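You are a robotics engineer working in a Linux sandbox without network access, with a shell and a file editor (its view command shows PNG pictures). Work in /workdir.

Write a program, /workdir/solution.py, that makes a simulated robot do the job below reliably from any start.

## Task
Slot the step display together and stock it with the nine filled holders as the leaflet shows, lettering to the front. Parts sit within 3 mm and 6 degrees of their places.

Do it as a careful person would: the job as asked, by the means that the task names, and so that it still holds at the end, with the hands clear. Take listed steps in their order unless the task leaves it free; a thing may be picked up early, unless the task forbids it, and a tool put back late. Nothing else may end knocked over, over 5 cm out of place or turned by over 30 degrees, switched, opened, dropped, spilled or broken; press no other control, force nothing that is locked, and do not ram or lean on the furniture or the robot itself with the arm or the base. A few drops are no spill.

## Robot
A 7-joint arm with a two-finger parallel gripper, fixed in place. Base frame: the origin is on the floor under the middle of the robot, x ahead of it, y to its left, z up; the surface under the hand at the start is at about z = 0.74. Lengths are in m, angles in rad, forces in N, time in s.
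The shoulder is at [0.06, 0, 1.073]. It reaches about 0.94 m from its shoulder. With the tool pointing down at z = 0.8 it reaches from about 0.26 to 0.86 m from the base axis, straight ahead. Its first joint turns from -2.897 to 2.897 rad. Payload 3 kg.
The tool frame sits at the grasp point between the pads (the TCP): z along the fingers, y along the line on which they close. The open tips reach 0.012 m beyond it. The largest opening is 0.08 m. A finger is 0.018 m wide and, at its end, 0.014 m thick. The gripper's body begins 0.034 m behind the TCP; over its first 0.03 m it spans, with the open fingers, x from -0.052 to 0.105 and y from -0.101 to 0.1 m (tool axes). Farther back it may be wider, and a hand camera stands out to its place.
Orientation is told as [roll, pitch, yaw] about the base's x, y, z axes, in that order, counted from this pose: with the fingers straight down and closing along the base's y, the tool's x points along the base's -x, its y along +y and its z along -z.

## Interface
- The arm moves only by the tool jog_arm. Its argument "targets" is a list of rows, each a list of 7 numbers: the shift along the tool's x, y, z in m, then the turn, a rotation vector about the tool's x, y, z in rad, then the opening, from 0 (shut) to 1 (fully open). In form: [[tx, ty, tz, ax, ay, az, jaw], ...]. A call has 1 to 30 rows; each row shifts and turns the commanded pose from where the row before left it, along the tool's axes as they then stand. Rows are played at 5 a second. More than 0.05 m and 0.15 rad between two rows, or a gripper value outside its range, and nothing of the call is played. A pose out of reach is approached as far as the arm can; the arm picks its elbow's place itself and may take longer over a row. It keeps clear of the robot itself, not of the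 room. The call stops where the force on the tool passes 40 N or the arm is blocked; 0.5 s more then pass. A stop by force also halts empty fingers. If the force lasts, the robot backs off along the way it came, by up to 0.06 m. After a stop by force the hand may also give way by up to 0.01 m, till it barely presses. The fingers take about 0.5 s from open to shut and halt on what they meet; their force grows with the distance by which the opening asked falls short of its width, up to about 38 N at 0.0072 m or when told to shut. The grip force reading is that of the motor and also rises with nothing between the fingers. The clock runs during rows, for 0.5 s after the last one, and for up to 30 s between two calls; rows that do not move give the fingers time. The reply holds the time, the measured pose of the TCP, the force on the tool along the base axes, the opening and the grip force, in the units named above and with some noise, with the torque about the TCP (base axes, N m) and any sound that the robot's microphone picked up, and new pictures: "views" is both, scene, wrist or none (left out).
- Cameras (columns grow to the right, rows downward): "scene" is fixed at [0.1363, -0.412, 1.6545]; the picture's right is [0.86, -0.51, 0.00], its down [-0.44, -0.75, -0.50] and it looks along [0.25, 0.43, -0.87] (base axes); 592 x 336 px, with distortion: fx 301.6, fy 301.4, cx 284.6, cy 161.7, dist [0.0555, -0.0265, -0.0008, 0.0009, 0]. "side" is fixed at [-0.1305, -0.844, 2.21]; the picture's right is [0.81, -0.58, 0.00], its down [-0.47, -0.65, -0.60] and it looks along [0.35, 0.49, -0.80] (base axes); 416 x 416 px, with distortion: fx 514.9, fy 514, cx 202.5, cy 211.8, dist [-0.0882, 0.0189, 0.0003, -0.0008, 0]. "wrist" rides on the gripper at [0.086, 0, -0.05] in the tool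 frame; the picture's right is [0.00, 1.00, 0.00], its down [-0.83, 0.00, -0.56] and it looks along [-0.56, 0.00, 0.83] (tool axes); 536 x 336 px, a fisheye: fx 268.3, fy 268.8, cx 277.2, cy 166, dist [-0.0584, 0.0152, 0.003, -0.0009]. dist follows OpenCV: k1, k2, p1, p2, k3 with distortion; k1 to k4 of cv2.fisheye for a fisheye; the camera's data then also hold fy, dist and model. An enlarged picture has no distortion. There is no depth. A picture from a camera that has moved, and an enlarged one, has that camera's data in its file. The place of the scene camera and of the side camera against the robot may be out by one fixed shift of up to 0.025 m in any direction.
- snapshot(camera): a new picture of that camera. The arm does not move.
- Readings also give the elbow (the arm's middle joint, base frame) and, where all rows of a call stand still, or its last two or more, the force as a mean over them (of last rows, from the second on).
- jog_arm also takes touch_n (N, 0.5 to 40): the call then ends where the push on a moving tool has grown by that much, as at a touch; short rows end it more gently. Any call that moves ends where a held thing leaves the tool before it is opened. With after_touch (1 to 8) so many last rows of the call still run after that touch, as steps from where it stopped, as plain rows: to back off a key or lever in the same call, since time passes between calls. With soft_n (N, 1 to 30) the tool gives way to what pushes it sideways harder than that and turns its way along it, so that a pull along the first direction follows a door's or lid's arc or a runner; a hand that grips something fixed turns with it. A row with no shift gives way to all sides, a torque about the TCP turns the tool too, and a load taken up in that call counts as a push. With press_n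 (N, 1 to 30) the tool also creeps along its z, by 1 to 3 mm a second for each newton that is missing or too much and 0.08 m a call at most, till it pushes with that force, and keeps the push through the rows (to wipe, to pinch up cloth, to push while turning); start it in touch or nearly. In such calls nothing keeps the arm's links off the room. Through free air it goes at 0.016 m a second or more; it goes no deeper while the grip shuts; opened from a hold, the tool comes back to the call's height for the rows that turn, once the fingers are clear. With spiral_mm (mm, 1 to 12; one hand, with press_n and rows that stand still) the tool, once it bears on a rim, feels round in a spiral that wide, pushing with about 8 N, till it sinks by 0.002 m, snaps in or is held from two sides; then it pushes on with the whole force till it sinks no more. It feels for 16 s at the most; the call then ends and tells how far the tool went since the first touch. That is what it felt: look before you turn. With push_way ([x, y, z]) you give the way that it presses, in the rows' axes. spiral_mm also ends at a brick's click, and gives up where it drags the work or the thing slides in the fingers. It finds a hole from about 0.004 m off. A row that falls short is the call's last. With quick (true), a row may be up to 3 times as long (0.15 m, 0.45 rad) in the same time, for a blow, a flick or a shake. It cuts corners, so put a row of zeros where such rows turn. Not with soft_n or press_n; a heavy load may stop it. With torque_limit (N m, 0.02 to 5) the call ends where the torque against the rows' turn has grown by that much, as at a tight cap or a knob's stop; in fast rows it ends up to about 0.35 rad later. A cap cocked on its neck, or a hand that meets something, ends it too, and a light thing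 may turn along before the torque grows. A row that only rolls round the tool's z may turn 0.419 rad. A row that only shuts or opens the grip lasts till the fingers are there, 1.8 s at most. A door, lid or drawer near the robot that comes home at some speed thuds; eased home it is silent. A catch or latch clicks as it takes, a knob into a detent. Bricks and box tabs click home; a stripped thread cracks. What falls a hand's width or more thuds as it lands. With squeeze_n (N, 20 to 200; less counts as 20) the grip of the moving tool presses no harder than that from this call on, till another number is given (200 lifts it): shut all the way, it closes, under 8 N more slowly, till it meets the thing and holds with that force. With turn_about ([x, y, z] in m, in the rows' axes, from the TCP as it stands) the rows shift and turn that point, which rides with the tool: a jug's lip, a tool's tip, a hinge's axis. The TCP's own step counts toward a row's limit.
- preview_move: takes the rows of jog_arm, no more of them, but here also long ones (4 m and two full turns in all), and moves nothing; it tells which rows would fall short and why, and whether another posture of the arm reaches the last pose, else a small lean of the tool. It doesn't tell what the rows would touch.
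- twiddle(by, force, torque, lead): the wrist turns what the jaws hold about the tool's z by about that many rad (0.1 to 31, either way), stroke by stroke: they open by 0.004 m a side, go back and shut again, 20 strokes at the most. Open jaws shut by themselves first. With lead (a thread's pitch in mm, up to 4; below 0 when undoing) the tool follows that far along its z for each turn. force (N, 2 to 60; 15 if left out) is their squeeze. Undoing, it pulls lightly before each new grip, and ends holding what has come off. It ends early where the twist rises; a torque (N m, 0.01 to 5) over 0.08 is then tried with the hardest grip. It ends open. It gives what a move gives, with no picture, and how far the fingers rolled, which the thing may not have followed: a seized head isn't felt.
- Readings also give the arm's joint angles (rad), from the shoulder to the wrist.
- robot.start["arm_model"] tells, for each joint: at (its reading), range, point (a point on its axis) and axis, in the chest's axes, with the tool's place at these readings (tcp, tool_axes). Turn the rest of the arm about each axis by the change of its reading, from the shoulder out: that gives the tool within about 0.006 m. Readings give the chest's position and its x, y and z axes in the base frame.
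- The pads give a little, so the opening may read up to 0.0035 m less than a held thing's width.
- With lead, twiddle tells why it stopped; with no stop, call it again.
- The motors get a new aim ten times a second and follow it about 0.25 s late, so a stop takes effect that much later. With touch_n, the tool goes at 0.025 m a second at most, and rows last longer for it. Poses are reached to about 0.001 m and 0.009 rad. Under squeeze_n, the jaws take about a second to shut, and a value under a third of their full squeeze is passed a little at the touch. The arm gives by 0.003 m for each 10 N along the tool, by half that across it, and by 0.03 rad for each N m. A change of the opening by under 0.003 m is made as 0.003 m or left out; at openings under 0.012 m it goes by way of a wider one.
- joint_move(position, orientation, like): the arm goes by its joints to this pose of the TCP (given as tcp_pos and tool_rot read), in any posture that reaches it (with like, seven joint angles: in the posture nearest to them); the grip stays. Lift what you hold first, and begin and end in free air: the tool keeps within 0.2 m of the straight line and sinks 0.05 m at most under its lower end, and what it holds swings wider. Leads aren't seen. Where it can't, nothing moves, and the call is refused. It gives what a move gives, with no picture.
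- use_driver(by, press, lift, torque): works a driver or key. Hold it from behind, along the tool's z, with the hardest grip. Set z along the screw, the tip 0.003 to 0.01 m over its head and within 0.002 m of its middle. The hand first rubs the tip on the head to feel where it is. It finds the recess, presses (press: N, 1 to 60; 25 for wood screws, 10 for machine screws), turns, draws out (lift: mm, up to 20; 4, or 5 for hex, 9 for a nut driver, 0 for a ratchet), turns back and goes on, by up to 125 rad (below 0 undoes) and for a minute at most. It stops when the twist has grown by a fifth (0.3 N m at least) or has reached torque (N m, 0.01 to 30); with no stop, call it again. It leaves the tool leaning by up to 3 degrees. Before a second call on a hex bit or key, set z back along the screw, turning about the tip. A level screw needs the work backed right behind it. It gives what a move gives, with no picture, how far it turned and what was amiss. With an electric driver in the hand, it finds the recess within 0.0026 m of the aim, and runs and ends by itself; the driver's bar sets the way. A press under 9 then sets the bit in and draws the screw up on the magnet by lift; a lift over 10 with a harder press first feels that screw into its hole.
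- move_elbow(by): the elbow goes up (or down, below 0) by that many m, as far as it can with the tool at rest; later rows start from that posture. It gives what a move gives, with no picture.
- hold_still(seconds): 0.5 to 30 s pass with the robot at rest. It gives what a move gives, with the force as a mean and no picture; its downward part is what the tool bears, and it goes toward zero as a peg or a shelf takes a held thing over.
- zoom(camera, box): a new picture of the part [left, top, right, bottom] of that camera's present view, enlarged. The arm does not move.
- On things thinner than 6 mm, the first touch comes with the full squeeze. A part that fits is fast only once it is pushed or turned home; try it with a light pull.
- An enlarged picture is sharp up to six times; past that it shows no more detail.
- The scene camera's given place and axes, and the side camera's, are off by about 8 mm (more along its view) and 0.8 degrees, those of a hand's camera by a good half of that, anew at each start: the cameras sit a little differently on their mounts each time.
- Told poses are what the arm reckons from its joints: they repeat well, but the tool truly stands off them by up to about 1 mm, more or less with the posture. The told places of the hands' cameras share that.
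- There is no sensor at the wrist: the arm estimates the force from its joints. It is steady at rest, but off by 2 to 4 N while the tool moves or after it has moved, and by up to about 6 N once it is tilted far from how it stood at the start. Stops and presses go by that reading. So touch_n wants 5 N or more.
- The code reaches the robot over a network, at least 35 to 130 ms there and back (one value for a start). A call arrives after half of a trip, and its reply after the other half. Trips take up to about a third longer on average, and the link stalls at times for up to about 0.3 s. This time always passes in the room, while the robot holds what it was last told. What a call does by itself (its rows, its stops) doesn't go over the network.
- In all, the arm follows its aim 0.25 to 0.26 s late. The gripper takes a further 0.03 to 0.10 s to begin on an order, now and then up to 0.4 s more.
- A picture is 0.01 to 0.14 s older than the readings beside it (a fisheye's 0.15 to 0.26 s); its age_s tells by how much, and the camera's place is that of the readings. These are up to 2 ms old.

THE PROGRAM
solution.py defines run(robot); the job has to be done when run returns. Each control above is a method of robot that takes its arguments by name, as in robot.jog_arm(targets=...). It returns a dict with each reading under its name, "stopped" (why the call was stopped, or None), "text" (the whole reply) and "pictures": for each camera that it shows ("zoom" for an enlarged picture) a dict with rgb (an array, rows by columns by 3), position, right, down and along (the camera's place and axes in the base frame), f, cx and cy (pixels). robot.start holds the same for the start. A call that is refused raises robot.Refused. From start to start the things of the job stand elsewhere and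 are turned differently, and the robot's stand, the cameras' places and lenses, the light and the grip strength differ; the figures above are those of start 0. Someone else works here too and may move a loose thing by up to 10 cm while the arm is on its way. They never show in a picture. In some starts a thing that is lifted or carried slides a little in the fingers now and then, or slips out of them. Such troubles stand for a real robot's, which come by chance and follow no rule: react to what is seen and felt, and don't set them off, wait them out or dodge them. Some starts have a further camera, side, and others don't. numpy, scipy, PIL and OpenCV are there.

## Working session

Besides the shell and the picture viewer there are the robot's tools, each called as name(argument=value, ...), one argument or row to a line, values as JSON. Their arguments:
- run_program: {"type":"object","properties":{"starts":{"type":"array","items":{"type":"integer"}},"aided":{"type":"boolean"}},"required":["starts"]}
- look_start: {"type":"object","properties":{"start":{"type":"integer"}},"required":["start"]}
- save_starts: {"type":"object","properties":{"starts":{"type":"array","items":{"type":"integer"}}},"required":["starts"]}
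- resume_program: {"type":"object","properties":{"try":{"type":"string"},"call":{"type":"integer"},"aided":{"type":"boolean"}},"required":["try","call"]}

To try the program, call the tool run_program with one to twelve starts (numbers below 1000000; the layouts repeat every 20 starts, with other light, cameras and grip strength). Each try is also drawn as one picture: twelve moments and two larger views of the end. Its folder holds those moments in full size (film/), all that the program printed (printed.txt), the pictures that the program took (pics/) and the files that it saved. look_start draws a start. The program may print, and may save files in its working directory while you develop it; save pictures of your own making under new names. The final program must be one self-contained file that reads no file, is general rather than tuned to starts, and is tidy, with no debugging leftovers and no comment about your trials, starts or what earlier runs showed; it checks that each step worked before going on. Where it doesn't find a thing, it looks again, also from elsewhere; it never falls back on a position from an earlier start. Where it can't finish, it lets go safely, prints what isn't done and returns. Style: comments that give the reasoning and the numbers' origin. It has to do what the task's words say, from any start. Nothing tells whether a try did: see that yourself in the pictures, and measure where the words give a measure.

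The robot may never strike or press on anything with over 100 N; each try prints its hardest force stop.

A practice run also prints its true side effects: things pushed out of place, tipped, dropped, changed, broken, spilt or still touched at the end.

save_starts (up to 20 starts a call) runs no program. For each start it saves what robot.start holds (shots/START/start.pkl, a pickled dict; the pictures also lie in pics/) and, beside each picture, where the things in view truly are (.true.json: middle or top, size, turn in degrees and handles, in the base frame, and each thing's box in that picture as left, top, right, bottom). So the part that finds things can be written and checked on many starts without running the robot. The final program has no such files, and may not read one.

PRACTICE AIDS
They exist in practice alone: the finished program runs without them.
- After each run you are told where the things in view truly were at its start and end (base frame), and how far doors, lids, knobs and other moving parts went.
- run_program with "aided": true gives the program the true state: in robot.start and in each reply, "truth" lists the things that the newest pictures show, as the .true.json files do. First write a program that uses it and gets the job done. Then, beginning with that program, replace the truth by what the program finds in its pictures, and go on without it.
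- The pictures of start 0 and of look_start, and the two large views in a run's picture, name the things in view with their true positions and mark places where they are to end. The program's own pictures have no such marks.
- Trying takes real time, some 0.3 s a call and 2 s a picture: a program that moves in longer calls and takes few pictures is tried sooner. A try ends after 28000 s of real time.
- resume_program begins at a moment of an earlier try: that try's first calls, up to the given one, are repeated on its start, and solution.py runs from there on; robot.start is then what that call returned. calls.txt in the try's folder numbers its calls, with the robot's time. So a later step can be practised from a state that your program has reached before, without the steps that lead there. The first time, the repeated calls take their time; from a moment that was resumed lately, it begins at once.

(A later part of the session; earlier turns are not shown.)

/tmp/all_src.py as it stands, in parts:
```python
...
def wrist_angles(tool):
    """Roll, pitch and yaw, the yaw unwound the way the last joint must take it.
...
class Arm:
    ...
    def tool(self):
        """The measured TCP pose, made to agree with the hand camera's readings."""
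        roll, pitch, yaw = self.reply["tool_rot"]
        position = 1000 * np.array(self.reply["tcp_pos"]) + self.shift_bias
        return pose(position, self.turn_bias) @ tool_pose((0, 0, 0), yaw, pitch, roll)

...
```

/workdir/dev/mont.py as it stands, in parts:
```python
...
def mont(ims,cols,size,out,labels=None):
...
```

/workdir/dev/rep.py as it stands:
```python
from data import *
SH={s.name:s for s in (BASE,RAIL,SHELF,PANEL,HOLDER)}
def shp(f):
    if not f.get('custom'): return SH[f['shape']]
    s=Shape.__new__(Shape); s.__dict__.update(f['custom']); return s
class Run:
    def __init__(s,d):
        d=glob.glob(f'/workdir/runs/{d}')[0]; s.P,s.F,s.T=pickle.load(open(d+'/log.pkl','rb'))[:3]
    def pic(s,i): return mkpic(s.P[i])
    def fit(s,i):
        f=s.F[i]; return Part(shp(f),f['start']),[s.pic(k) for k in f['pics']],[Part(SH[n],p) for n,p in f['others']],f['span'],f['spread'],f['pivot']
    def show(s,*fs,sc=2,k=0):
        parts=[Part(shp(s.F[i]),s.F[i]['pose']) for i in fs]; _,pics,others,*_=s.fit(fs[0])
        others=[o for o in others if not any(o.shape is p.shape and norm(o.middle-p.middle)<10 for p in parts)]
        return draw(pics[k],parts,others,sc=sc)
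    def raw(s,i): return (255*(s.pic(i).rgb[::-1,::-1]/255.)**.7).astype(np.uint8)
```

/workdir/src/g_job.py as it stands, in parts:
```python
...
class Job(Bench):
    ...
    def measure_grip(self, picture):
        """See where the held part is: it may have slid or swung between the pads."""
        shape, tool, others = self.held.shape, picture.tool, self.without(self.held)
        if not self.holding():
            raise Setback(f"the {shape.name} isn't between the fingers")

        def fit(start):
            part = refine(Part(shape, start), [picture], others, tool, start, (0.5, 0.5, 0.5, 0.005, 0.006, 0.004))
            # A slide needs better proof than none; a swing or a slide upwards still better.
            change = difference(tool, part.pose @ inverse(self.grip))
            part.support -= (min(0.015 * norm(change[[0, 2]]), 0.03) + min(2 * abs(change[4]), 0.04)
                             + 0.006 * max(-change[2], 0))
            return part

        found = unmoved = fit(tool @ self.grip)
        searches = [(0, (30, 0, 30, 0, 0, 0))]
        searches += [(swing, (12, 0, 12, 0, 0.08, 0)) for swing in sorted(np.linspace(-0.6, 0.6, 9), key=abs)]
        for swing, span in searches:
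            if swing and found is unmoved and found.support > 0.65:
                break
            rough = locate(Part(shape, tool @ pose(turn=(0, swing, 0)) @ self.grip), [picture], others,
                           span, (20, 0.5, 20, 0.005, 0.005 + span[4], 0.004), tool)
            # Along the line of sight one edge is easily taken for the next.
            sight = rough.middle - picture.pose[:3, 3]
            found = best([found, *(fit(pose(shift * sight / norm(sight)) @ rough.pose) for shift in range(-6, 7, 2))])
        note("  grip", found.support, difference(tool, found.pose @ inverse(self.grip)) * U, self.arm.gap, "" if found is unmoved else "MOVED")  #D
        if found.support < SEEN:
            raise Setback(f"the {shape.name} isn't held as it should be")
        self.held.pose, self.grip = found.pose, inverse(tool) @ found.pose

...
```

```bash
cd /workdir && grep "!!\|MOVED\|make way\|Error" runs/017_start*/log.txt | sed 's/runs.017_start//; s/.log.txt//' | cut -c1-190
```

```text
10819:c51 p15 f64   grip 0.86 [-0.09 0.22 0.03 4.29 1.47 3.01] 5.60 MOVED
10819:c76 p21 f84   grip 0.82 [-0.06 0.14 -0.15 -1.25 1.87 2.73] 5.50 MOVED
10819:c83 p23 f97   grip 0.87 [-0.14 0.16 0.03 -0.49 0.24 0.27] 5.60 MOVED
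10819:c189 p46 f148   grip 0.79 [-0.02 0.36 0.34 -0.64 0.42 1.73] 62.00 MOVED
10819:c218 p53 f170   grip 0.76 [-0.04 0.08 0.04 0.40 -0.01 0.82] 62.00 MOVED
10819:c242 p58 f188   grip 0.80 [0.13 -0.03 0.31 1.92 1.32 -1.85] 62.00 MOVED
10819:c263 p62 f197 == make way
10819:c296 p68 f215   grip 0.85 [0.12 0.98 0.43 6.48 0.42 -1.67] 0.60 MOVED
10819:c303 p70 f228   grip 0.91 [-0.10 0.04 0.07 -0.53 -0.12 -0.81] 0.60 MOVED
10819:c320 p74 f243   grip 0.89 [0.21 0.78 0.30 2.92 -1.08 -6.04] 0.60 MOVED
10819:c324 p75 f253   grip 0.75 [-0.15 0.06 -0.13 -0.14 5.47 -1.80] 0.60 MOVED
10819:c347 p80 f271   grip 0.89 [0.06 0.94 -0.12 -3.03 1.14 -3.68] 0.60 MOVED
10819:c397 p92 f303   grip 0.87 [0.09 1.00 -0.06 -0.61 -1.91 -2.99] 0.60 MOVED
10819:c450 p104 f335   grip 0.89 [-0.13 0.85 -0.29 1.59 1.71 -9.92] 0.60 MOVED
10819:c454 p105 f345   grip 0.90 [-0.14 0.10 0.22 -0.67 0.72 -6.40] 0.60 MOVED
10819:c463 p107 f359   grip 0.89 [-0.22 -0.03 0.18 -2.51 2.08 -1.13] 0.60 MOVED
10819:c477 p110 f371   grip 0.85 [0.44 1.19 -0.60 2.32 1.84 -9.28] 0.60 MOVED
10819:c481 p111 f381   grip 0.91 [0.05 0.03 0.04 0.46 1.20 -4.79] 0.60 MOVED
10819:c501 p116 f399   grip 0.88 [-0.11 1.05 0.01 -3.50 0.51 -5.49] 0.60 MOVED
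10819:c505 p117 f409   grip 0.90 [-0.02 0.01 -0.01 0.33 1.62 -2.77] 0.60 MOVED
11920:c51 p15 f100   grip 0.80 [-0.35 -0.59 0.13 -2.09 -1.37 -0.19] 5.70 MOVED
11920:c56 p16 f110   grip 0.83 [0.11 -0.17 0.19 2.46 -1.69 0.77] 5.70 MOVED
11920:c80 p21 f128   grip 0.78 [-0.27 -0.37 -0.05 -2.00 0.06 0.94] 5.70 MOVED
11920:c85 p22 f138   grip 0.84 [0.22 -0.18 0.00 2.09 -3.63 2.38] 5.70 MOVED
11920:c128 p30 f161   grip 0.82 [-0.00 -0.01 0.04 -0.38 -0.45 0.92] 3.70 MOVED
11920:c174 p41 f190   grip 0.84 [0.09 0.01 0.33 0.60 -0.33 -1.48] 3.70 MOVED
11920:c197 p46 f208   grip 0.77 [-0.35 -1.17 0.46 0.48 0.35 1.02] 62.30 MOVED
11920:c204 p48 f221   grip 0.74 [0.02 0.01 0.00 0.13 -0.03 -0.42] 62.30 MOVED
11920:c224 p52 f236   grip 0.79 [0.08 -0.94 -0.21 0.08 -1.75 0.27] 62.30 MOVED
11920:c249 p58 f256   grip 0.77 [0.32 -0.80 0.45 0.72 0.03 0.20] 62.30 MOVED
11920:c253 p59 f266   grip 0.72 [-0.01 -0.05 0.03 -0.47 0.79 1.20] 62.30 MOVED
11920:c256 p60 f277   grip 0.76 [0.04 0.00 0.01 -0.14 -0.18 -1.33] 62.30 MOVED
11920:c264 p62 f281 == make way
11920:c276 p64 f292   grip 0.90 [-0.34 -0.11 0.25 -1.05 -0.59 1.47] 1.00 MOVED
11920:c281 p65 f302   grip 0.90 [-0.03 -0.01 0.00 -0.89 1.41 -0.07] 1.00 MOVED
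11920:c298 p68 f315   grip 0.87 [-0.01 -0.07 -0.03 -2.01 -0.71 -1.34] 1.00 MOVED
11920:c305 p70 f328   grip 0.89 [-0.10 0.02 0.02 -1.02 -0.06 -0.30] 1.00 MOVED
11920:c309 p71 f339   grip 0.89 [-0.43 0.08 0.44 -1.05 1.44 -2.33] 1.00 MOVED
11920:c322 p74 f351   grip 0.88 [0.22 -0.35 0.03 -2.88 -0.54 -1.64] 1.00 MOVED
11920:c371 p86 f383   grip 0.90 [0.46 -0.57 0.10 1.75 -0.49 6.44] 1.00 MOVED
11920:c375 p87 f393   grip 0.88 [0.02 -0.03 -0.04 2.25 1.96 1.26] 1.00 MOVED
11920:c399 p92 f401 !! SETBACK the holder isn't between the fingers
11920:c442 p104 f455   grip 0.89 [0.10 -0.03 0.02 -3.81 -2.86 0.79] 1.00 MOVED
11920:c455 p107 f467   grip 0.89 [0.18 -0.28 0.06 -2.08 1.10 -2.76] 1.00 MOVED
11920:c474 p110 f483   grip 0.88 [0.08 -0.06 0.06 -1.09 -3.92 0.12] 1.00 MOVED
11920:c487 p113 f495   grip 0.90 [-0.08 -0.41 0.13 -1.65 -1.12 -3.22] 1.00 MOVED
11920:c494 p115 f508   grip 0.88 [-0.28 0.07 0.30 -0.36 -0.01 -1.66] 1.00 MOVED
11920:c500 p116 f519   grip 0.90 [0.02 0.00 -0.02 -2.40 -2.10 -0.21] 1.00 MOVED
11920:c514 p119 f531   grip 0.89 [-0.17 -0.21 -0.02 -4.05 0.84 -5.02] 1.00 MOVED
11920:c521 p121 f544   grip 0.88 [-0.24 0.04 0.23 -0.48 -0.98 -1.67] 1.00 MOVED
11920:c551 p128 f567   grip 0.87 [-0.33 0.08 0.41 -1.99 -1.04 -2.78] 1.00 MOVED
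2001:c53 p15 f66   grip 0.85 [-0.03 0.08 -0.14 -1.79 0.07 4.15] 5.60 MOVED
2001:c58 p16 f76   grip 0.85 [0.10 -0.19 0.21 2.61 0.33 1.77] 5.60 MOVED
2001:c61 p17 f87   grip 0.87 [-0.15 0.12 -0.11 2.11 -1.33 2.00] 5.60 MOVED
2001:c67 p18 f98   grip 0.88 [-0.00 -0.01 0.03 0.73 -0.04 0.65] 5.60 MOVED
2001:c80 p21 f110   grip 0.82 [-0.09 0.20 -0.25 2.25 2.07 2.30] 5.60 MOVED
2001:c84 p22 f120   grip 0.82 [0.23 -0.26 0.07 -1.87 -2.92 4.60] 5.60 MOVED
2001:c187 p46 f174   grip 0.80 [0.04 -0.39 0.01 0.56 -0.33 -3.52] 62.10 MOVED
2001:c191 p47 f184   grip 0.78 [0.02 -0.06 0.07 -0.02 0.36 0.09] 62.10 MOVED
2001:c211 p52 f202   grip 0.78 [0.05 0.12 -0.68 0.17 -1.77 -3.20] 62.10 MOVED
2001:c237 p58 f222   grip 0.80 [0.36 0.39 -0.06 0.14 1.04 -6.51] 62.10 MOVED
2001:c244 p60 f235   grip 0.77 [0.01 0.00 -0.03 0.13 -1.70 -0.51] 62.10 MOVED
2001:c263 p64 f250   grip 0.82 [-0.21 0.49 -0.55 -3.04 5.96 5.91] 0.90 MOVED
2001:c270 p66 f263   grip 0.87 [-0.15 0.01 0.14 -2.01 -1.54 0.43] 0.90 MOVED
2001:c275 p67 f274   grip 0.86 [0.11 -0.01 -0.11 -3.42 -0.79 0.49] 0.90 MOVED
2001:c295 p72 f291   grip 0.87 [-0.07 -0.02 0.02 -0.78 -0.82 0.49] 0.90 MOVED
2001:c303 p73 f302   grip 0.87 [-0.36 0.08 0.40 -1.16 0.38 -1.83] 0.90 MOVED
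2001:c329 p79 f322   grip 0.88 [-0.00 0.01 -0.05 -0.96 1.07 0.38] 0.90 MOVED
2001:c342 p82 f334   grip 0.85 [-0.34 0.54 0.05 -2.83 2.77 2.94] 0.90 MOVED
2001:c368 p88 f354   grip 0.86 [0.14 0.55 -0.27 -3.39 1.57 2.12] 0.90 MOVED
2001:c372 p89 f364   grip 0.88 [0.04 -0.14 0.16 -2.64 0.35 0.35] 0.90 MOVED
2001:c379 p91 f378   grip 0.88 [0.05 0.00 -0.07 -2.85 -0.56 0.16] 0.90 MOVED
2001:c399 p96 f395   grip 0.89 [-0.00 0.01 -0.03 -1.01 -0.95 0.14] 0.90 MOVED
2001:c405 p97 f406   grip 0.90 [-0.01 0.02 0.04 -0.53 -1.20 -0.07] 0.90 MOVED
2001:c420 p100 f418   grip 0.85 [-0.16 0.89 0.43 -3.48 0.97 2.49] 0.90 MOVED
2001:c428 p102 f431   grip 0.88 [-0.22 0.08 0.20 0.30 0.34 0.14] 0.90 MOVED
2001:c433 p103 f442   grip 0.89 [0.03 -0.01 0.01 -1.27 -2.78 0.20] 0.90 MOVED
2001:c448 p106 f444 !! SETBACK the holder isn't between the fingers
2001:c478 p115 f460   grip 0.89 [0.11 1.25 -0.09 -1.02 1.45 -1.82] 0.90 MOVED
2001:c485 p117 f473   grip 0.87 [-0.04 0.03 0.12 -0.14 -1.28 -0.25] 0.90 MOVED
2001:c489 p118 f484   grip 0.87 [-0.36 0.09 0.40 -2.16 -0.70 -2.04] 0.90 MOVED
2001:c502 p121 f496   grip 0.89 [0.18 0.36 -0.01 0.65 -0.00 -1.63] 0.90 MOVED
3102:c56 p16 f67   grip 0.83 [0.21 -0.20 0.09 2.06 -1.98 0.68] 5.60 MOVED
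3102:c59 p17 f78   grip 0.88 [-0.14 0.16 -0.06 0.47 -0.85 0.04] 5.60 MOVED
3102:c83 p21 f93   grip 0.73 [0.76 0.35 -0.67 -0.25 -1.94 1.25] 5.60 MOVED
3102:c140 p34 f125   grip 0.80 [-0.21 0.24 0.51 -0.90 -0.69 2.77] 3.60 MOVED
3102:c155 p37 f141   grip 0.80 [-0.03 0.02 0.37 -0.07 -0.31 0.24] 3.60 MOVED
3102:c211 p48 f171   grip 0.82 [-0.00 -0.45 0.00 -1.25 -0.07 0.11] 62.20 MOVED
3102:c218 p50 f184   grip 0.80 [-0.04 0.04 -0.01 0.03 -0.04 0.59] 62.20 MOVED
3102:c264 p60 f211   grip 0.79 [0.34 0.23 0.29 0.84 2.11 -6.25] 62.20 MOVED
3102:c290 p66 f231   grip 0.85 [0.00 0.64 -0.34 -2.92 -1.24 -4.14] 0.80 MOVED
3102:c297 p68 f244   grip 0.89 [-0.21 -0.01 0.03 -1.33 1.82 0.03] 0.80 MOVED
3102:c317 p72 f259   grip 0.75 [-1.56 1.04 1.47 -3.83 1.40 -3.00] 0.80 MOVED
3102:c346 p79 f281   grip 0.86 [0.02 -0.01 -0.05 0.09 2.69 0.05] 0.80 MOVED
3102:c370 p85 f301   grip 0.88 [-0.14 0.03 0.11 0.95 1.86 -1.39] 0.80 MOVED
3102:c395 p90 f319   grip 0.89 [-0.10 1.05 -0.04 -2.96 0.25 -3.11] 0.80 MOVED
3102:c434 p99 f347   grip 0.90 [0.01 0.00 0.03 -2.41 -1.74 -0.48] 0.80 MOVED
3102:c447 p102 f359   grip 0.90 [0.21 0.97 -0.11 5.38 1.37 -6.21] 0.80 MOVED
3102:c454 p104 f372   grip 0.89 [-0.45 0.16 0.44 -0.43 0.71 -3.18] 0.80 MOVED
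3102:c458 p105 f383   grip 0.90 [0.03 -0.00 -0.02 0.96 -1.55 -0.33] 0.80 MOVED
3102:c478 p110 f400   grip 0.88 [-0.42 0.12 0.35 0.36 1.93 -1.06] 0.80 MOVED
3102:c483 p111 f411   grip 0.88 [0.07 -0.01 -0.02 -1.53 -2.98 0.20] 0.80 MOVED
3102:c496 p114 f423   grip 0.89 [-0.13 0.74 -0.12 5.21 0.32 -5.87] 0.80 MOVED
3102:c518 p120 f436 !! not seated
4204:c52 p15 f64   grip 0.83 [-0.02 0.01 -0.76 1.36 -0.04 0.76] 5.80 MOVED
4204:c80 p21 f84   grip 0.84 [0.11 0.64 -0.64 6.13 0.29 1.60] 5.80 MOVED
4204:c84 p22 f94   grip 0.83 [0.04 -0.31 0.28 0.01 0.46 3.34] 5.80 MOVED
4204:c174 p43 f144   grip 0.84 [-0.05 0.01 0.43 0.16 -0.04 -0.37] 3.70 MOVED
4204:c187 p46 f156   grip 0.81 [-0.18 0.71 0.25 -2.14 -0.18 0.35] 62.20 MOVED
4204:c241 p58 f188   grip 0.80 [-0.01 -0.10 0.13 0.57 -0.70 -0.59] 62.20 MOVED
4204:c280 p64 f208   grip 0.85 [-0.13 1.52 -0.13 -0.62 -0.72 1.85] 0.90 MOVED
4204:c307 p70 f228   grip 0.85 [-0.26 0.87 0.18 2.00 0.84 -0.81] 0.90 MOVED
4204:c311 p71 f238   grip 0.89 [0.14 -0.07 -0.11 1.29 2.59 2.41] 0.90 MOVED
4204:c336 p76 f256   grip 0.90 [0.14 1.18 0.05 -4.94 -0.41 4.01] 0.90 MOVED
4204:c364 p82 f276   grip 0.88 [0.18 1.28 -0.87 -0.68 0.41 1.82] 0.90 MOVED
4204:c375 p85 f292   grip 0.87 [-0.29 0.12 0.27 0.14 1.74 -1.73] 0.90 MOVED
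4204:c389 p88 f304   grip 0.75 [-1.00 0.79 1.57 1.52 -1.28 -4.33] 0.90 MOVED
4204:c396 p90 f317   grip 0.88 [-0.00 0.04 0.01 1.28 -1.09 2.21] 0.90 MOVED
4204:c439 p100 f344   grip 0.86 [-0.35 0.78 0.68 0.66 1.68 -2.66] 0.90 MOVED
4204:c443 p101 f354   grip 0.89 [0.03 -0.03 -0.08 0.84 2.60 -1.43] 0.90 MOVED
4204:c446 p102 f365   grip 0.87 [-0.36 0.13 0.30 0.26 1.18 -1.89] 0.90 MOVED
4204:c463 p106 f380   grip 0.86 [-1.14 0.84 1.68 0.26 0.40 -2.96] 0.90 MOVED
4204:c467 p107 f390   grip 0.89 [0.04 -0.03 -0.32 4.55 4.33 0.41] 0.90 MOVED
4204:c470 p108 f401   grip 0.88 [-0.40 0.10 0.48 -0.21 0.65 -2.05] 0.90 MOVED
4204:c476 p109 f412   grip 0.88 [0.16 0.03 -0.27 0.28 -0.92 0.36] 0.90 MOVED
4204:c489 p112 f424   grip 0.85 [-0.41 0.98 0.19 -1.12 2.12 -8.23] 0.90 MOVED
4204:c491 p112 f424 !! {'heard': 'thud'}
4204:c491 p112 f424 !! jog_arm stopped in row 12: the held thing left the tool; the commanded pose is now the measured one
4204:c491 p112 f424 !! SETBACK stopped in row 12: the held thing left the tool
4204:c522 p121 f438   grip 0.85 [-0.21 0.78 0.28 -0.26 1.46 2.65] 0.90 MOVED
4204:c526 p122 f448   grip 0.88 [-0.10 -0.01 0.21 0.49 3.69 -3.76] 0.90 MOVED
4204:c529 p123 f459   grip 0.88 [-0.02 0.09 -0.01 1.16 -0.28 -0.53] 0.90 MOVED
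4204:c537 p124 f470   grip 0.91 [0.02 -0.04 0.09 -0.65 -2.58 -0.19] 0.90 MOVED
5309:c55 p16 f89   grip 0.82 [-0.10 -0.31 0.33 1.38 0.42 2.21] 5.70 MOVED
5309:c58 p17 f100   grip 0.77 [-0.25 0.04 0.08 -1.19 2.08 0.98] 5.70 MOVED
5309:c86 p22 f125   grip 0.78 [0.13 -0.37 0.23 2.59 0.06 0.46] 5.70 MOVED
5309:c134 p34 f155   grip 0.87 [0.03 -0.28 0.62 1.58 0.41 -4.87] 3.60 MOVED
5309:c162 p41 f177   grip 0.87 [-0.02 -0.05 0.25 0.27 0.45 -2.98] 3.60 MOVED
5309:c165 p42 f188   grip 0.87 [-0.01 0.08 0.01 -0.78 0.06 -1.74] 3.60 MOVED
5309:c183 p45 f193 !! jog_arm stopped in row 1: the force on the tool passed its limit at 40 N (the readings are from after the stop); the commanded pose is now
5309:c183 p45 f193 !! SETBACK stopped in row 1: the force on the tool passed its limit at 40 N (the readings are from after the stop)
5309:c199 p50 f193 !! jog_arm stopped in row 5: the held thing left the tool; the commanded pose is now the measured one
5309:c199 p50 f193 !! SETBACK stopped in row 5: the held thing left the tool
5309:c235 p61 f225   grip 0.79 [-0.03 -0.21 -0.32 0.39 0.08 -0.93] 62.20 MOVED
5309:c237 p61 f225 !! jog_arm stopped in row 9: the held thing left the tool; the commanded pose is now the measured one
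5309:c237 p61 f225 !! SETBACK stopped in row 9: the held thing left the tool
6412:c78 p21 f76   grip 0.72 [0.74 0.33 -0.34 0.52 0.15 -1.26] 5.50 MOVED
6412:c82 p22 f86   grip 0.74 [0.10 -0.23 0.26 -0.67 -1.56 1.59] 5.50 MOVED
6412:c116 p29 f106   grip 0.71 [0.12 0.06 -0.28 0.59 -0.27 -2.34] 3.70 MOVED
6412:c138 p34 f124   grip 0.83 [0.24 0.03 0.09 -2.08 0.10 -3.45] 3.50 MOVED
6412:c168 p41 f146   grip 0.86 [0.12 -0.01 -0.09 -1.76 -0.14 -1.24] 3.50 MOVED
6412:c171 p42 f157   grip 0.88 [-0.04 0.02 0.19 -0.95 -0.37 -1.09] 3.50 MOVED
6412:c189 p46 f172   grip 0.77 [0.03 -0.13 0.01 0.44 -0.06 0.15] 62.10 MOVED
6412:c218 p52 f192   grip 0.77 [0.05 -0.47 -0.05 0.33 1.32 -1.72] 62.10 MOVED
6412:c238 p55 f208   grip 0.65 [-0.11 -0.11 -0.04 -0.39 -1.04 1.50] 62.10 MOVED
6412:c251 p58 f220   grip 0.74 [0.00 -0.57 -0.23 -0.05 1.21 1.67] 62.10 MOVED
6412:c275 p64 f240   grip 0.85 [0.19 0.28 0.08 0.57 0.45 -8.91] 0.70 MOVED
6412:c283 p66 f253   grip 0.86 [-0.03 0.08 0.03 -0.29 -1.21 -0.58] 0.70 MOVED
6412:c308 p72 f273   grip 0.87 [-0.07 -0.00 -0.03 -0.01 0.37 0.19] 0.70 MOVED
6412:c313 p73 f284   grip 0.86 [-0.19 -0.00 0.29 -1.99 -1.37 -0.78] 0.70 MOVED
6412:c340 p79 f304   grip 0.87 [-0.26 -0.01 0.30 -2.56 -0.57 -0.78] 0.70 MOVED
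6412:c354 p82 f316   grip 0.87 [0.01 0.15 0.05 -4.58 -1.71 6.82] 0.70 MOVED
6412:c368 p85 f332   grip 0.84 [0.04 -0.01 0.06 -1.96 -2.28 0.46] 0.70 MOVED
6412:c382 p88 f344   grip 0.84 [0.09 0.60 -0.08 -2.57 0.62 3.71] 0.70 MOVED
6412:c386 p89 f354   grip 0.84 [0.25 0.01 -0.32 1.17 0.57 0.06] 0.70 MOVED
6412:c413 p96 f377   grip 0.85 [-0.05 0.01 0.01 -0.16 -0.24 -0.32] 0.70 MOVED
6412:c432 p100 f392   grip 0.85 [0.30 0.00 0.07 -0.13 -4.77 -4.48] 0.70 MOVED
6412:c438 p101 f402   grip 0.83 [0.01 -0.08 0.23 -3.68 0.22 -2.69] 0.70 MOVED
6412:c441 p102 f413   grip 0.84 [0.01 0.01 -0.04 -0.35 0.63 -0.04] 0.70 MOVED
6412:c445 p103 f424   grip 0.86 [-0.01 0.03 0.02 -0.43 -0.55 0.54] 0.70 MOVED
6412:c458 p106 f436   grip 0.86 [-0.17 0.26 -0.02 0.53 0.43 -1.51] 0.70 MOVED
6412:c472 p109 f452   grip 0.86 [-0.24 -0.01 0.29 -5.72 0.03 -0.98] 0.70 MOVED
6412:c485 p112 f464   grip 0.85 [0.10 0.14 0.36 -4.12 -0.03 -6.99] 0.70 MOVED
6412:c499 p115 f480   grip 0.84 [-0.21 -0.03 0.25 -3.50 0.08 -0.38] 0.70 MOVED
7514:c80 p21 f76   grip 0.83 [0.12 0.31 -0.16 1.76 1.81 1.83] 5.60 MOVED
7514:c87 p23 f89   grip 0.86 [-0.09 0.06 0.01 -0.60 -0.21 1.52] 5.60 MOVED
7514:c107 p28 f104   grip 0.74 [0.50 -0.61 -3.00 -0.85 -0.24 0.68] 3.40 MOVED
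7514:c111 p29 f114   grip 0.79 [0.27 -0.17 -2.01 -0.25 0.84 0.03] 3.40 MOVED
7514:c153 p35 f140   grip 0.80 [-0.21 0.14 1.88 0.51 -0.72 -0.90] 3.60 MOVED
7514:c180 p38 f157   grip 0.79 [0.14 -0.10 -1.15 -0.53 -0.08 1.02] 3.60 MOVED
7514:c197 p42 f171   grip 0.77 [0.08 -0.05 0.30 1.22 65.67 -3.93] 3.40 MOVED
7514:c238 p49 f200   grip 0.77 [-0.28 0.24 2.01 -0.34 -0.44 1.75] 3.40 MOVED
7514:c287 p59 f226   grip 0.72 [-0.51 -0.04 0.12 0.34 7.32 0.97] 61.90 MOVED
7514:c290 p60 f237   grip 0.73 [0.22 -0.00 -0.02 -0.08 -1.24 1.21] 61.90 MOVED
7514:c297 p61 f248   grip 0.73 [-0.31 0.01 0.03 0.01 2.14 -2.07] 61.90 MOVED
7514:c310 p64 f260   grip 0.79 [0.22 -0.32 0.61 0.01 -1.90 -1.97] 61.90 MOVED
7514:c314 p65 f270   grip 0.71 [0.32 -0.10 3.00 -1.17 -9.32 7.81] 61.90 MOVED
7514:c318 p66 f281   grip 0.76 [0.17 0.09 -0.02 0.62 2.96 1.57] 61.90 MOVED
7514:c326 p67 f292   grip 0.68 [-0.11 -0.09 -0.07 0.58 -0.01 0.85] 61.90 MOVED
7514:c339 p70 f304   grip 0.77 [0.25 -0.24 0.26 -0.83 0.43 -2.00] 61.90 MOVED
7514:c341 p70 f304 !! jog_arm stopped in row 4: the held thing left the tool; the commanded pose is now the measured one
7514:c341 p70 f304 !! SETBACK stopped in row 4: the held thing left the tool
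7514:c373 p79 f327 !! {'heard': 'thud'}
7514:c373 p79 f327 !! jog_arm stopped in row 6: the held thing left the tool; the commanded pose is now the measured one
7514:c373 p79 f327 !! SETBACK stopped in row 6: the held thing left the tool
7514:c411 p90 f350 !! jog_arm stopped in row 4: the held thing left the tool; the commanded pose is now the measured one
7514:c411 p90 f350 !! SETBACK stopped in row 4: the held thing left the tool
8615:c54 p15 f64   grip 0.83 [0.18 -0.11 -0.21 -5.07 1.58 0.39] 5.60 MOVED
8615:c82 p19 f83   grip 0.87 [-0.01 0.01 -0.00 -1.29 -0.31 -0.69] 5.60 MOVED
8615:c223 p51 f154   grip 0.76 [-0.05 -0.01 0.01 -0.09 -0.12 -0.74] 62.10 MOVED
8615:c236 p54 f166   grip 0.80 [0.36 -0.49 -0.28 0.20 -0.12 0.37] 62.10 MOVED
8615:c243 p56 f179   grip 0.78 [0.04 0.06 -0.00 0.37 0.18 0.15] 62.10 MOVED
8615:c262 p60 f194   grip 0.81 [-0.01 0.09 0.05 2.72 -0.02 -1.30] 62.10 MOVED
8615:c287 p66 f214   grip 0.84 [0.44 0.06 0.03 2.05 -1.23 6.57] 0.70 MOVED
8615:c291 p67 f224   grip 0.79 [0.31 -0.16 6.35 2.31 2.25 -0.16] 0.50 MOVED
8615:c295 p68 f235   grip 0.83 [-0.06 -0.05 0.07 -1.32 0.08 1.57] 0.50 MOVED
8615:c319 p72 f250   grip 0.82 [0.11 0.41 -0.03 4.13 -1.37 5.50] 0.70 MOVED
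8615:c331 p75 f266   grip 0.85 [-0.14 -0.05 0.18 -2.30 0.32 1.45] 0.70 MOVED
8615:c345 p78 f278   grip 0.81 [0.15 -0.25 -0.02 0.46 -1.70 5.26] 0.70 MOVED
8615:c349 p79 f288   grip 0.82 [0.41 -0.13 -0.32 1.99 1.11 6.15] 0.70 MOVED
8615:c352 p80 f299   grip 0.83 [0.14 -0.06 -0.05 0.21 -1.14 3.38] 0.70 MOVED
8615:c360 p81 f310   grip 0.84 [0.03 -0.01 -0.04 -1.79 -0.52 1.24] 0.70 MOVED
8615:c378 p85 f324   grip 0.76 [-0.32 -0.05 0.17 0.83 1.11 0.49] 0.70 MOVED
8615:c386 p87 f338   grip 0.85 [-0.05 -0.00 0.01 2.21 0.19 0.12] 0.70 MOVED
8615:c400 p90 f350   grip 0.84 [0.07 0.46 -0.12 -0.52 0.75 5.15] 0.70 MOVED
8615:c425 p96 f370   grip 0.84 [0.05 0.08 -0.15 0.13 -0.55 5.83] 0.70 MOVED
8615:c451 p102 f390   grip 0.81 [-0.46 -0.12 -0.18 0.68 1.74 12.46] 0.70 MOVED
8615:c458 p104 f403   grip 0.85 [-0.24 -0.03 0.22 -0.54 0.11 1.63] 0.70 MOVED
8615:c463 p105 f414   grip 0.85 [0.04 0.03 -0.08 -0.06 1.21 0.57] 0.70 MOVED
8615:c476 p108 f426   grip 0.87 [0.12 0.10 -0.01 0.89 0.54 2.26] 0.70 MOVED
8615:c480 p109 f436   grip 0.85 [0.12 -0.18 -0.03 1.18 1.50 7.22] 0.70 MOVED
8615:c483 p110 f447   grip 0.84 [0.18 -0.10 -0.07 -0.35 -1.51 3.80] 0.70 MOVED
8615:c487 p111 f458   grip 0.83 [0.11 0.01 -0.08 -1.32 -0.83 1.79] 0.70 MOVED
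8615:c500 p114 f470   grip 0.83 [0.03 -0.07 -0.31 0.22 0.98 3.52] 0.70 MOVED
8615:c505 p115 f480   grip 0.85 [0.07 -0.11 0.05 0.70 0.87 3.94] 0.70 MOVED
8615:c508 p116 f491   grip 0.84 [0.08 0.02 -0.08 -0.31 -0.65 0.81] 0.70 MOVED
8615:c515 p117 f502   grip 0.84 [0.09 -0.08 -0.04 -2.81 -0.21 2.75] 0.70 MOVED
8615:c525 p120 f508 !! not seated
9718:c51 p15 f64   grip 0.83 [0.41 0.20 -0.42 0.53 2.15 0.01] 5.60 MOVED
9718:c55 p16 f74   grip 0.80 [0.07 -0.27 0.28 -1.30 0.34 3.54] 5.60 MOVED
9718:c76 p21 f92   grip 0.81 [0.24 0.65 -0.48 4.56 1.96 -0.33] 5.80 MOVED
9718:c80 p22 f102   grip 0.31 [-3.25 0.13 15.75 -6.58 -621.35 3.72] 5.60 MOVED
9718:c80 p22 f102 !! SETBACK the side panel isn't held as it should be
9718:c82 p23 f102 !! jog_arm stopped in row 15: the held thing left the tool; the commanded pose is now the measured one
9718:c102 p29 f155 !! SETBACK no part for the left side panel is in sight and in reach
9718:c128 p38 f205 !! SETBACK no part for the left side panel is in sight and in reach
```

```bash
cd /workdir && sed -i 's/"" if found is unmoved else "MOVED")/"MOVED" * bool((abs(difference(tool, found.pose @ inverse(self.grip)) * U) > [2, 2, 2, 20, 20, 20]).any()))/' src/g_job.py && dev/lg 017_start5309 "== back shelf" 22 140; echo; dev/lg 017_start9718 "== left side" 12 140; sed -n 72,86p runs/017_start9718/calls.txt | cut -c1-200
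```

```text
c175 p44 f192 == back shelf 294.30
c179 p45 f193  pick 0.82 [0.23 0.04 -0.03 -1.21 -0.76 1.84]
c182 p45 f193  down [0.37 -0.22 0.27 0.06 -0.83 -4.81] [-1.10 -1.00 3.40]
c183 p45 f193 !! jog_arm stopped in row 1: the force on the tool passed its limit at 40 N (the readings are from after the stop); the comman
c183 p45 f193 !! SETBACK stopped in row 1: the force on the tool passed its limit at 40 N (the readings are from after the stop)
c199 p50 f193 !! jog_arm stopped in row 5: the held thing left the tool; the commanded pose is now the measured one
c199 p50 f193 !! SETBACK stopped in row 5: the held thing left the tool
c226 p59 f194   display 8 0.66 [0.07 0.45 0.29 -0.05 -0.55 -2.00]
c226 p59 f214 == back shelf 356.20
c230 p60 f215  pick 0.80 [0.12 0.10 -0.00 -2.22 1.90 0.48]
c232 p60 f215  down [-0.33 0.22 0.65 2.65 2.73 3.08] [0.40 1.30 0.00]
c233 p60 f215  shut 62.20 30.00 [0.20 1.20 0.00]
c235 p61 f225   grip 0.79 [-0.03 -0.21 -0.32 0.39 0.08 -0.93] 62.20 MOVED
c237 p61 f225 !! jog_arm stopped in row 9: the held thing left the tool; the commanded pose is now the measured one
c237 p61 f225 !! SETBACK stopped in row 9: the held thing left the tool
c239 p62 f225 real time 826.48 {'hold_still': 104.60099363327026, 'snapshot': 8.459340572357178, 'jog_arm': 426.65752720832825, 'zoom': 97.9

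c67 p19 f81 == left side panel 125.50
c71 p20 f82  pick 0.82 [0.12 -0.03 0.50 -0.17 1.84 3.63]
c73 p20 f82  down [-0.33 -0.94 0.64 -2.06 0.43 -5.08] [1.10 1.30 1.60]
c74 p20 f82  shut 5.80 31.50 [0.40 1.30 0.70]
c76 p21 f92   grip 0.81 [0.24 0.65 -0.48 4.56 1.96 -0.33] 5.80 MOVED
c80 p22 f102   grip 0.31 [-3.25 0.13 15.75 -6.58 -621.35 3.72] 5.60 MOVED
c80 p22 f102 !! SETBACK the side panel isn't held as it should be
c82 p23 f102 !! jog_arm stopped in row 15: the held thing left the tool; the commanded pose is now the measured one
c102 p29 f103   display 8 0.29 [-4.35 -6.39 -0.32 3.43 3.68 -7.90]
c102 p29 f104   display 110 0.67 [-4.83 -28.52 0.18 -2.82 -1.09 -8.90]
c102 p29 f105   display 20 0.67 [-4.83 -28.52 0.18 -2.82 -1.10 -8.92]
c102 p29 f106   display 8 0.67 [-4.83 -28.52 0.18 -2.82 -1.08 -8.92]
72 133.3 s jog_arm
73 136.1 s jog_arm
74 137.6 s jog_arm
75 138.7 s hold_still
76 138.8 s zoom
77 144.1 s jog_arm
78 148.3 s jog_arm
79 149.3 s hold_still
80 149.4 s zoom
81 153.6 s snapshot
82 157.1 s jog_arm
83 158.2 s jog_arm
84 159.8 s jog_arm
85 164.3 s jog_arm
86 165.3 s hold_still
```

View /workdir/runs/017_start9718/film.png

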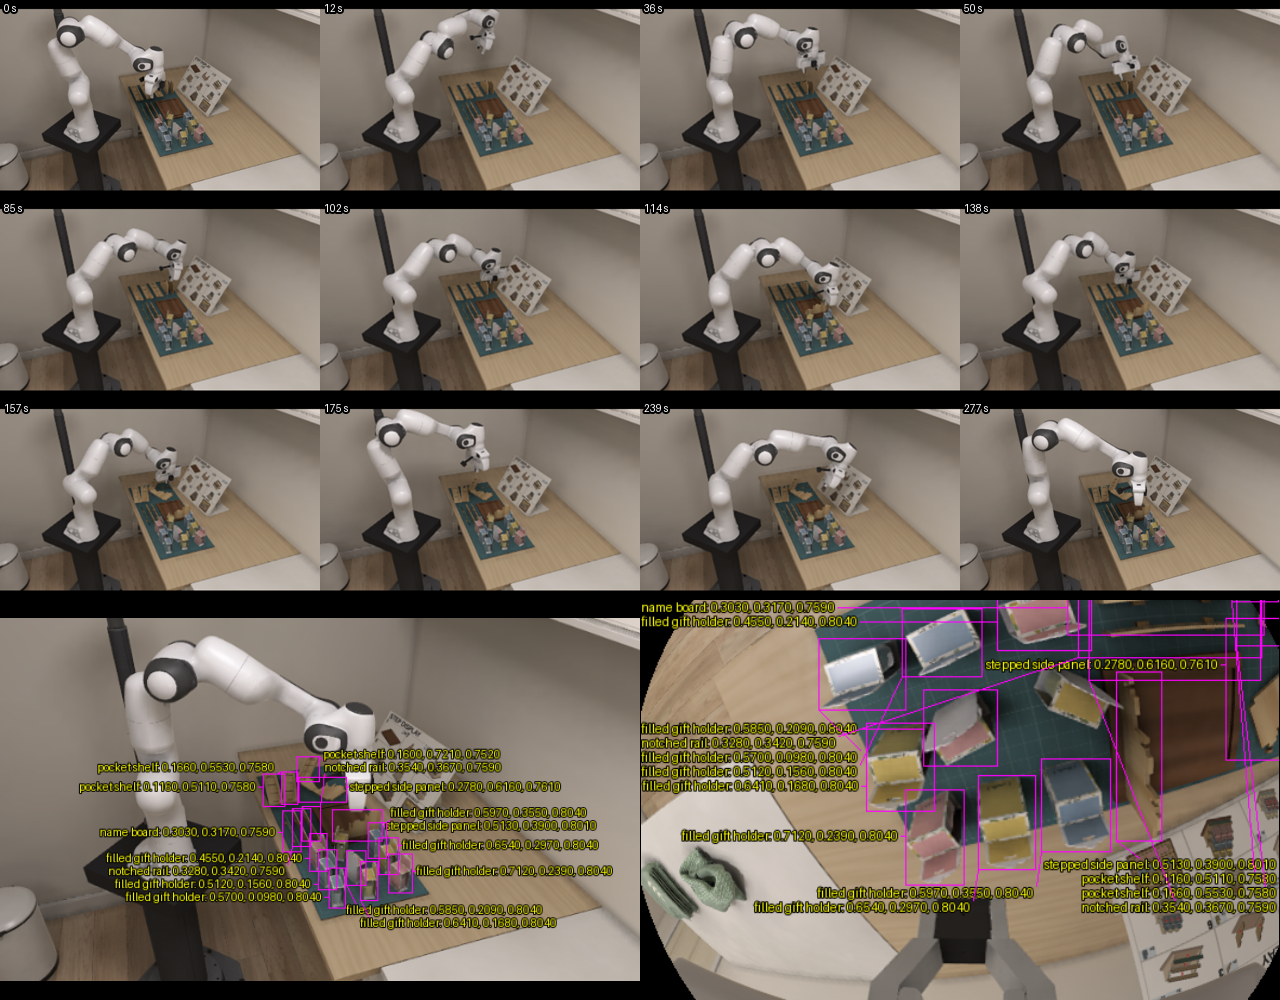

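```bash
cd /workdir && cat > /tmp/a.py <<'E'
from rep import *
r=Run('017_start9718')
mont([r.raw(i) for i in (20,21,22,23)],2,560,'/tmp/a.png')
for i in (21,22,23): print(r.pic(i).tool[:3,3], wrist_angles(r.pic(i).tool))
r=Run('017_start5309')
mont([r.raw(i) for i in (45,46,50,51,61,62)],3,420,'/tmp/b.png')
for i in (45,46,47,48,49,50,51,61,62): print(i,r.pic(i).tool[:3,3].round(1), wrist_angles(r.pic(i).tool).round(2), r.pic(i).gap)
E
dev/py /tmp/a.py; sed -n 178,186p runs/017_start5309/calls.txt; cat runs/017_start5309/printed.txt | head -5; ls runs/017_start5309 runs/017_start5309/pics | head -20
```

```text
[309.53 648.26 826.26] [ 0.    0.15 -0.78]
[415.75 574.85 860.12] [0.01 0.15 0.79]
[415.49 574.42 859.25] [0.01 0.15 0.79]
45 [181.7 750.2 792.6] [0.   0.   0.78] 75.39999999999999
46 [182.1 751.  770.2] [0.   0.   0.78] 64.3
47 [ 156.4  635.1 1098.6] [-0.    0.    1.08] 62.199999999999996
48 [ 181.   681.8 1108.3] [-0.    0.15  1.09] 62.199999999999996
49 [ 383.5  572.4 1108.8] [0.   0.35 1.09] 62.199999999999996
50 [ 325.8  465.1 1098.1] [-0.    0.    1.08] 62.199999999999996
51 [ 386.3  405.2 1099.1] [-0.    0.    1.08] 0.0
61 [125.2 693.9 770.4] [ 0.   -0.    0.79] 62.199999999999996
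62 [285.3 654.8 888.3] [ 0.  -0.   0.8] 0.0
178 301.1 s hold_still
179 301.1 s zoom
180 302.5 s jog_arm
181 303.7 s jog_arm
182 305.0 s jog_arm
183 305.8 s jog_arm
184 306.8 s hold_still
185 306.9 s snapshot
186 308.4 s jog_arm
Setback: stopped in row 1: the force on the tool passed its limit at 40 N (the readings are from after the stop)
Setback: stopped in row 5: the held thing left the tool
Setback: stopped in row 9: the held thing left the tool
Not done: back shelf
runs/017_start5309:
calls.txt
film
film.png
log.pkl
log.txt
pics
printed.txt
solution.py

runs/017_start5309/pics:
000_scene.json
000_scene.png
000_side.json
000_side.png
000_wrist.json
000_wrist.png
002_wrist.json
002_wrist.png
006_wrist.json
```

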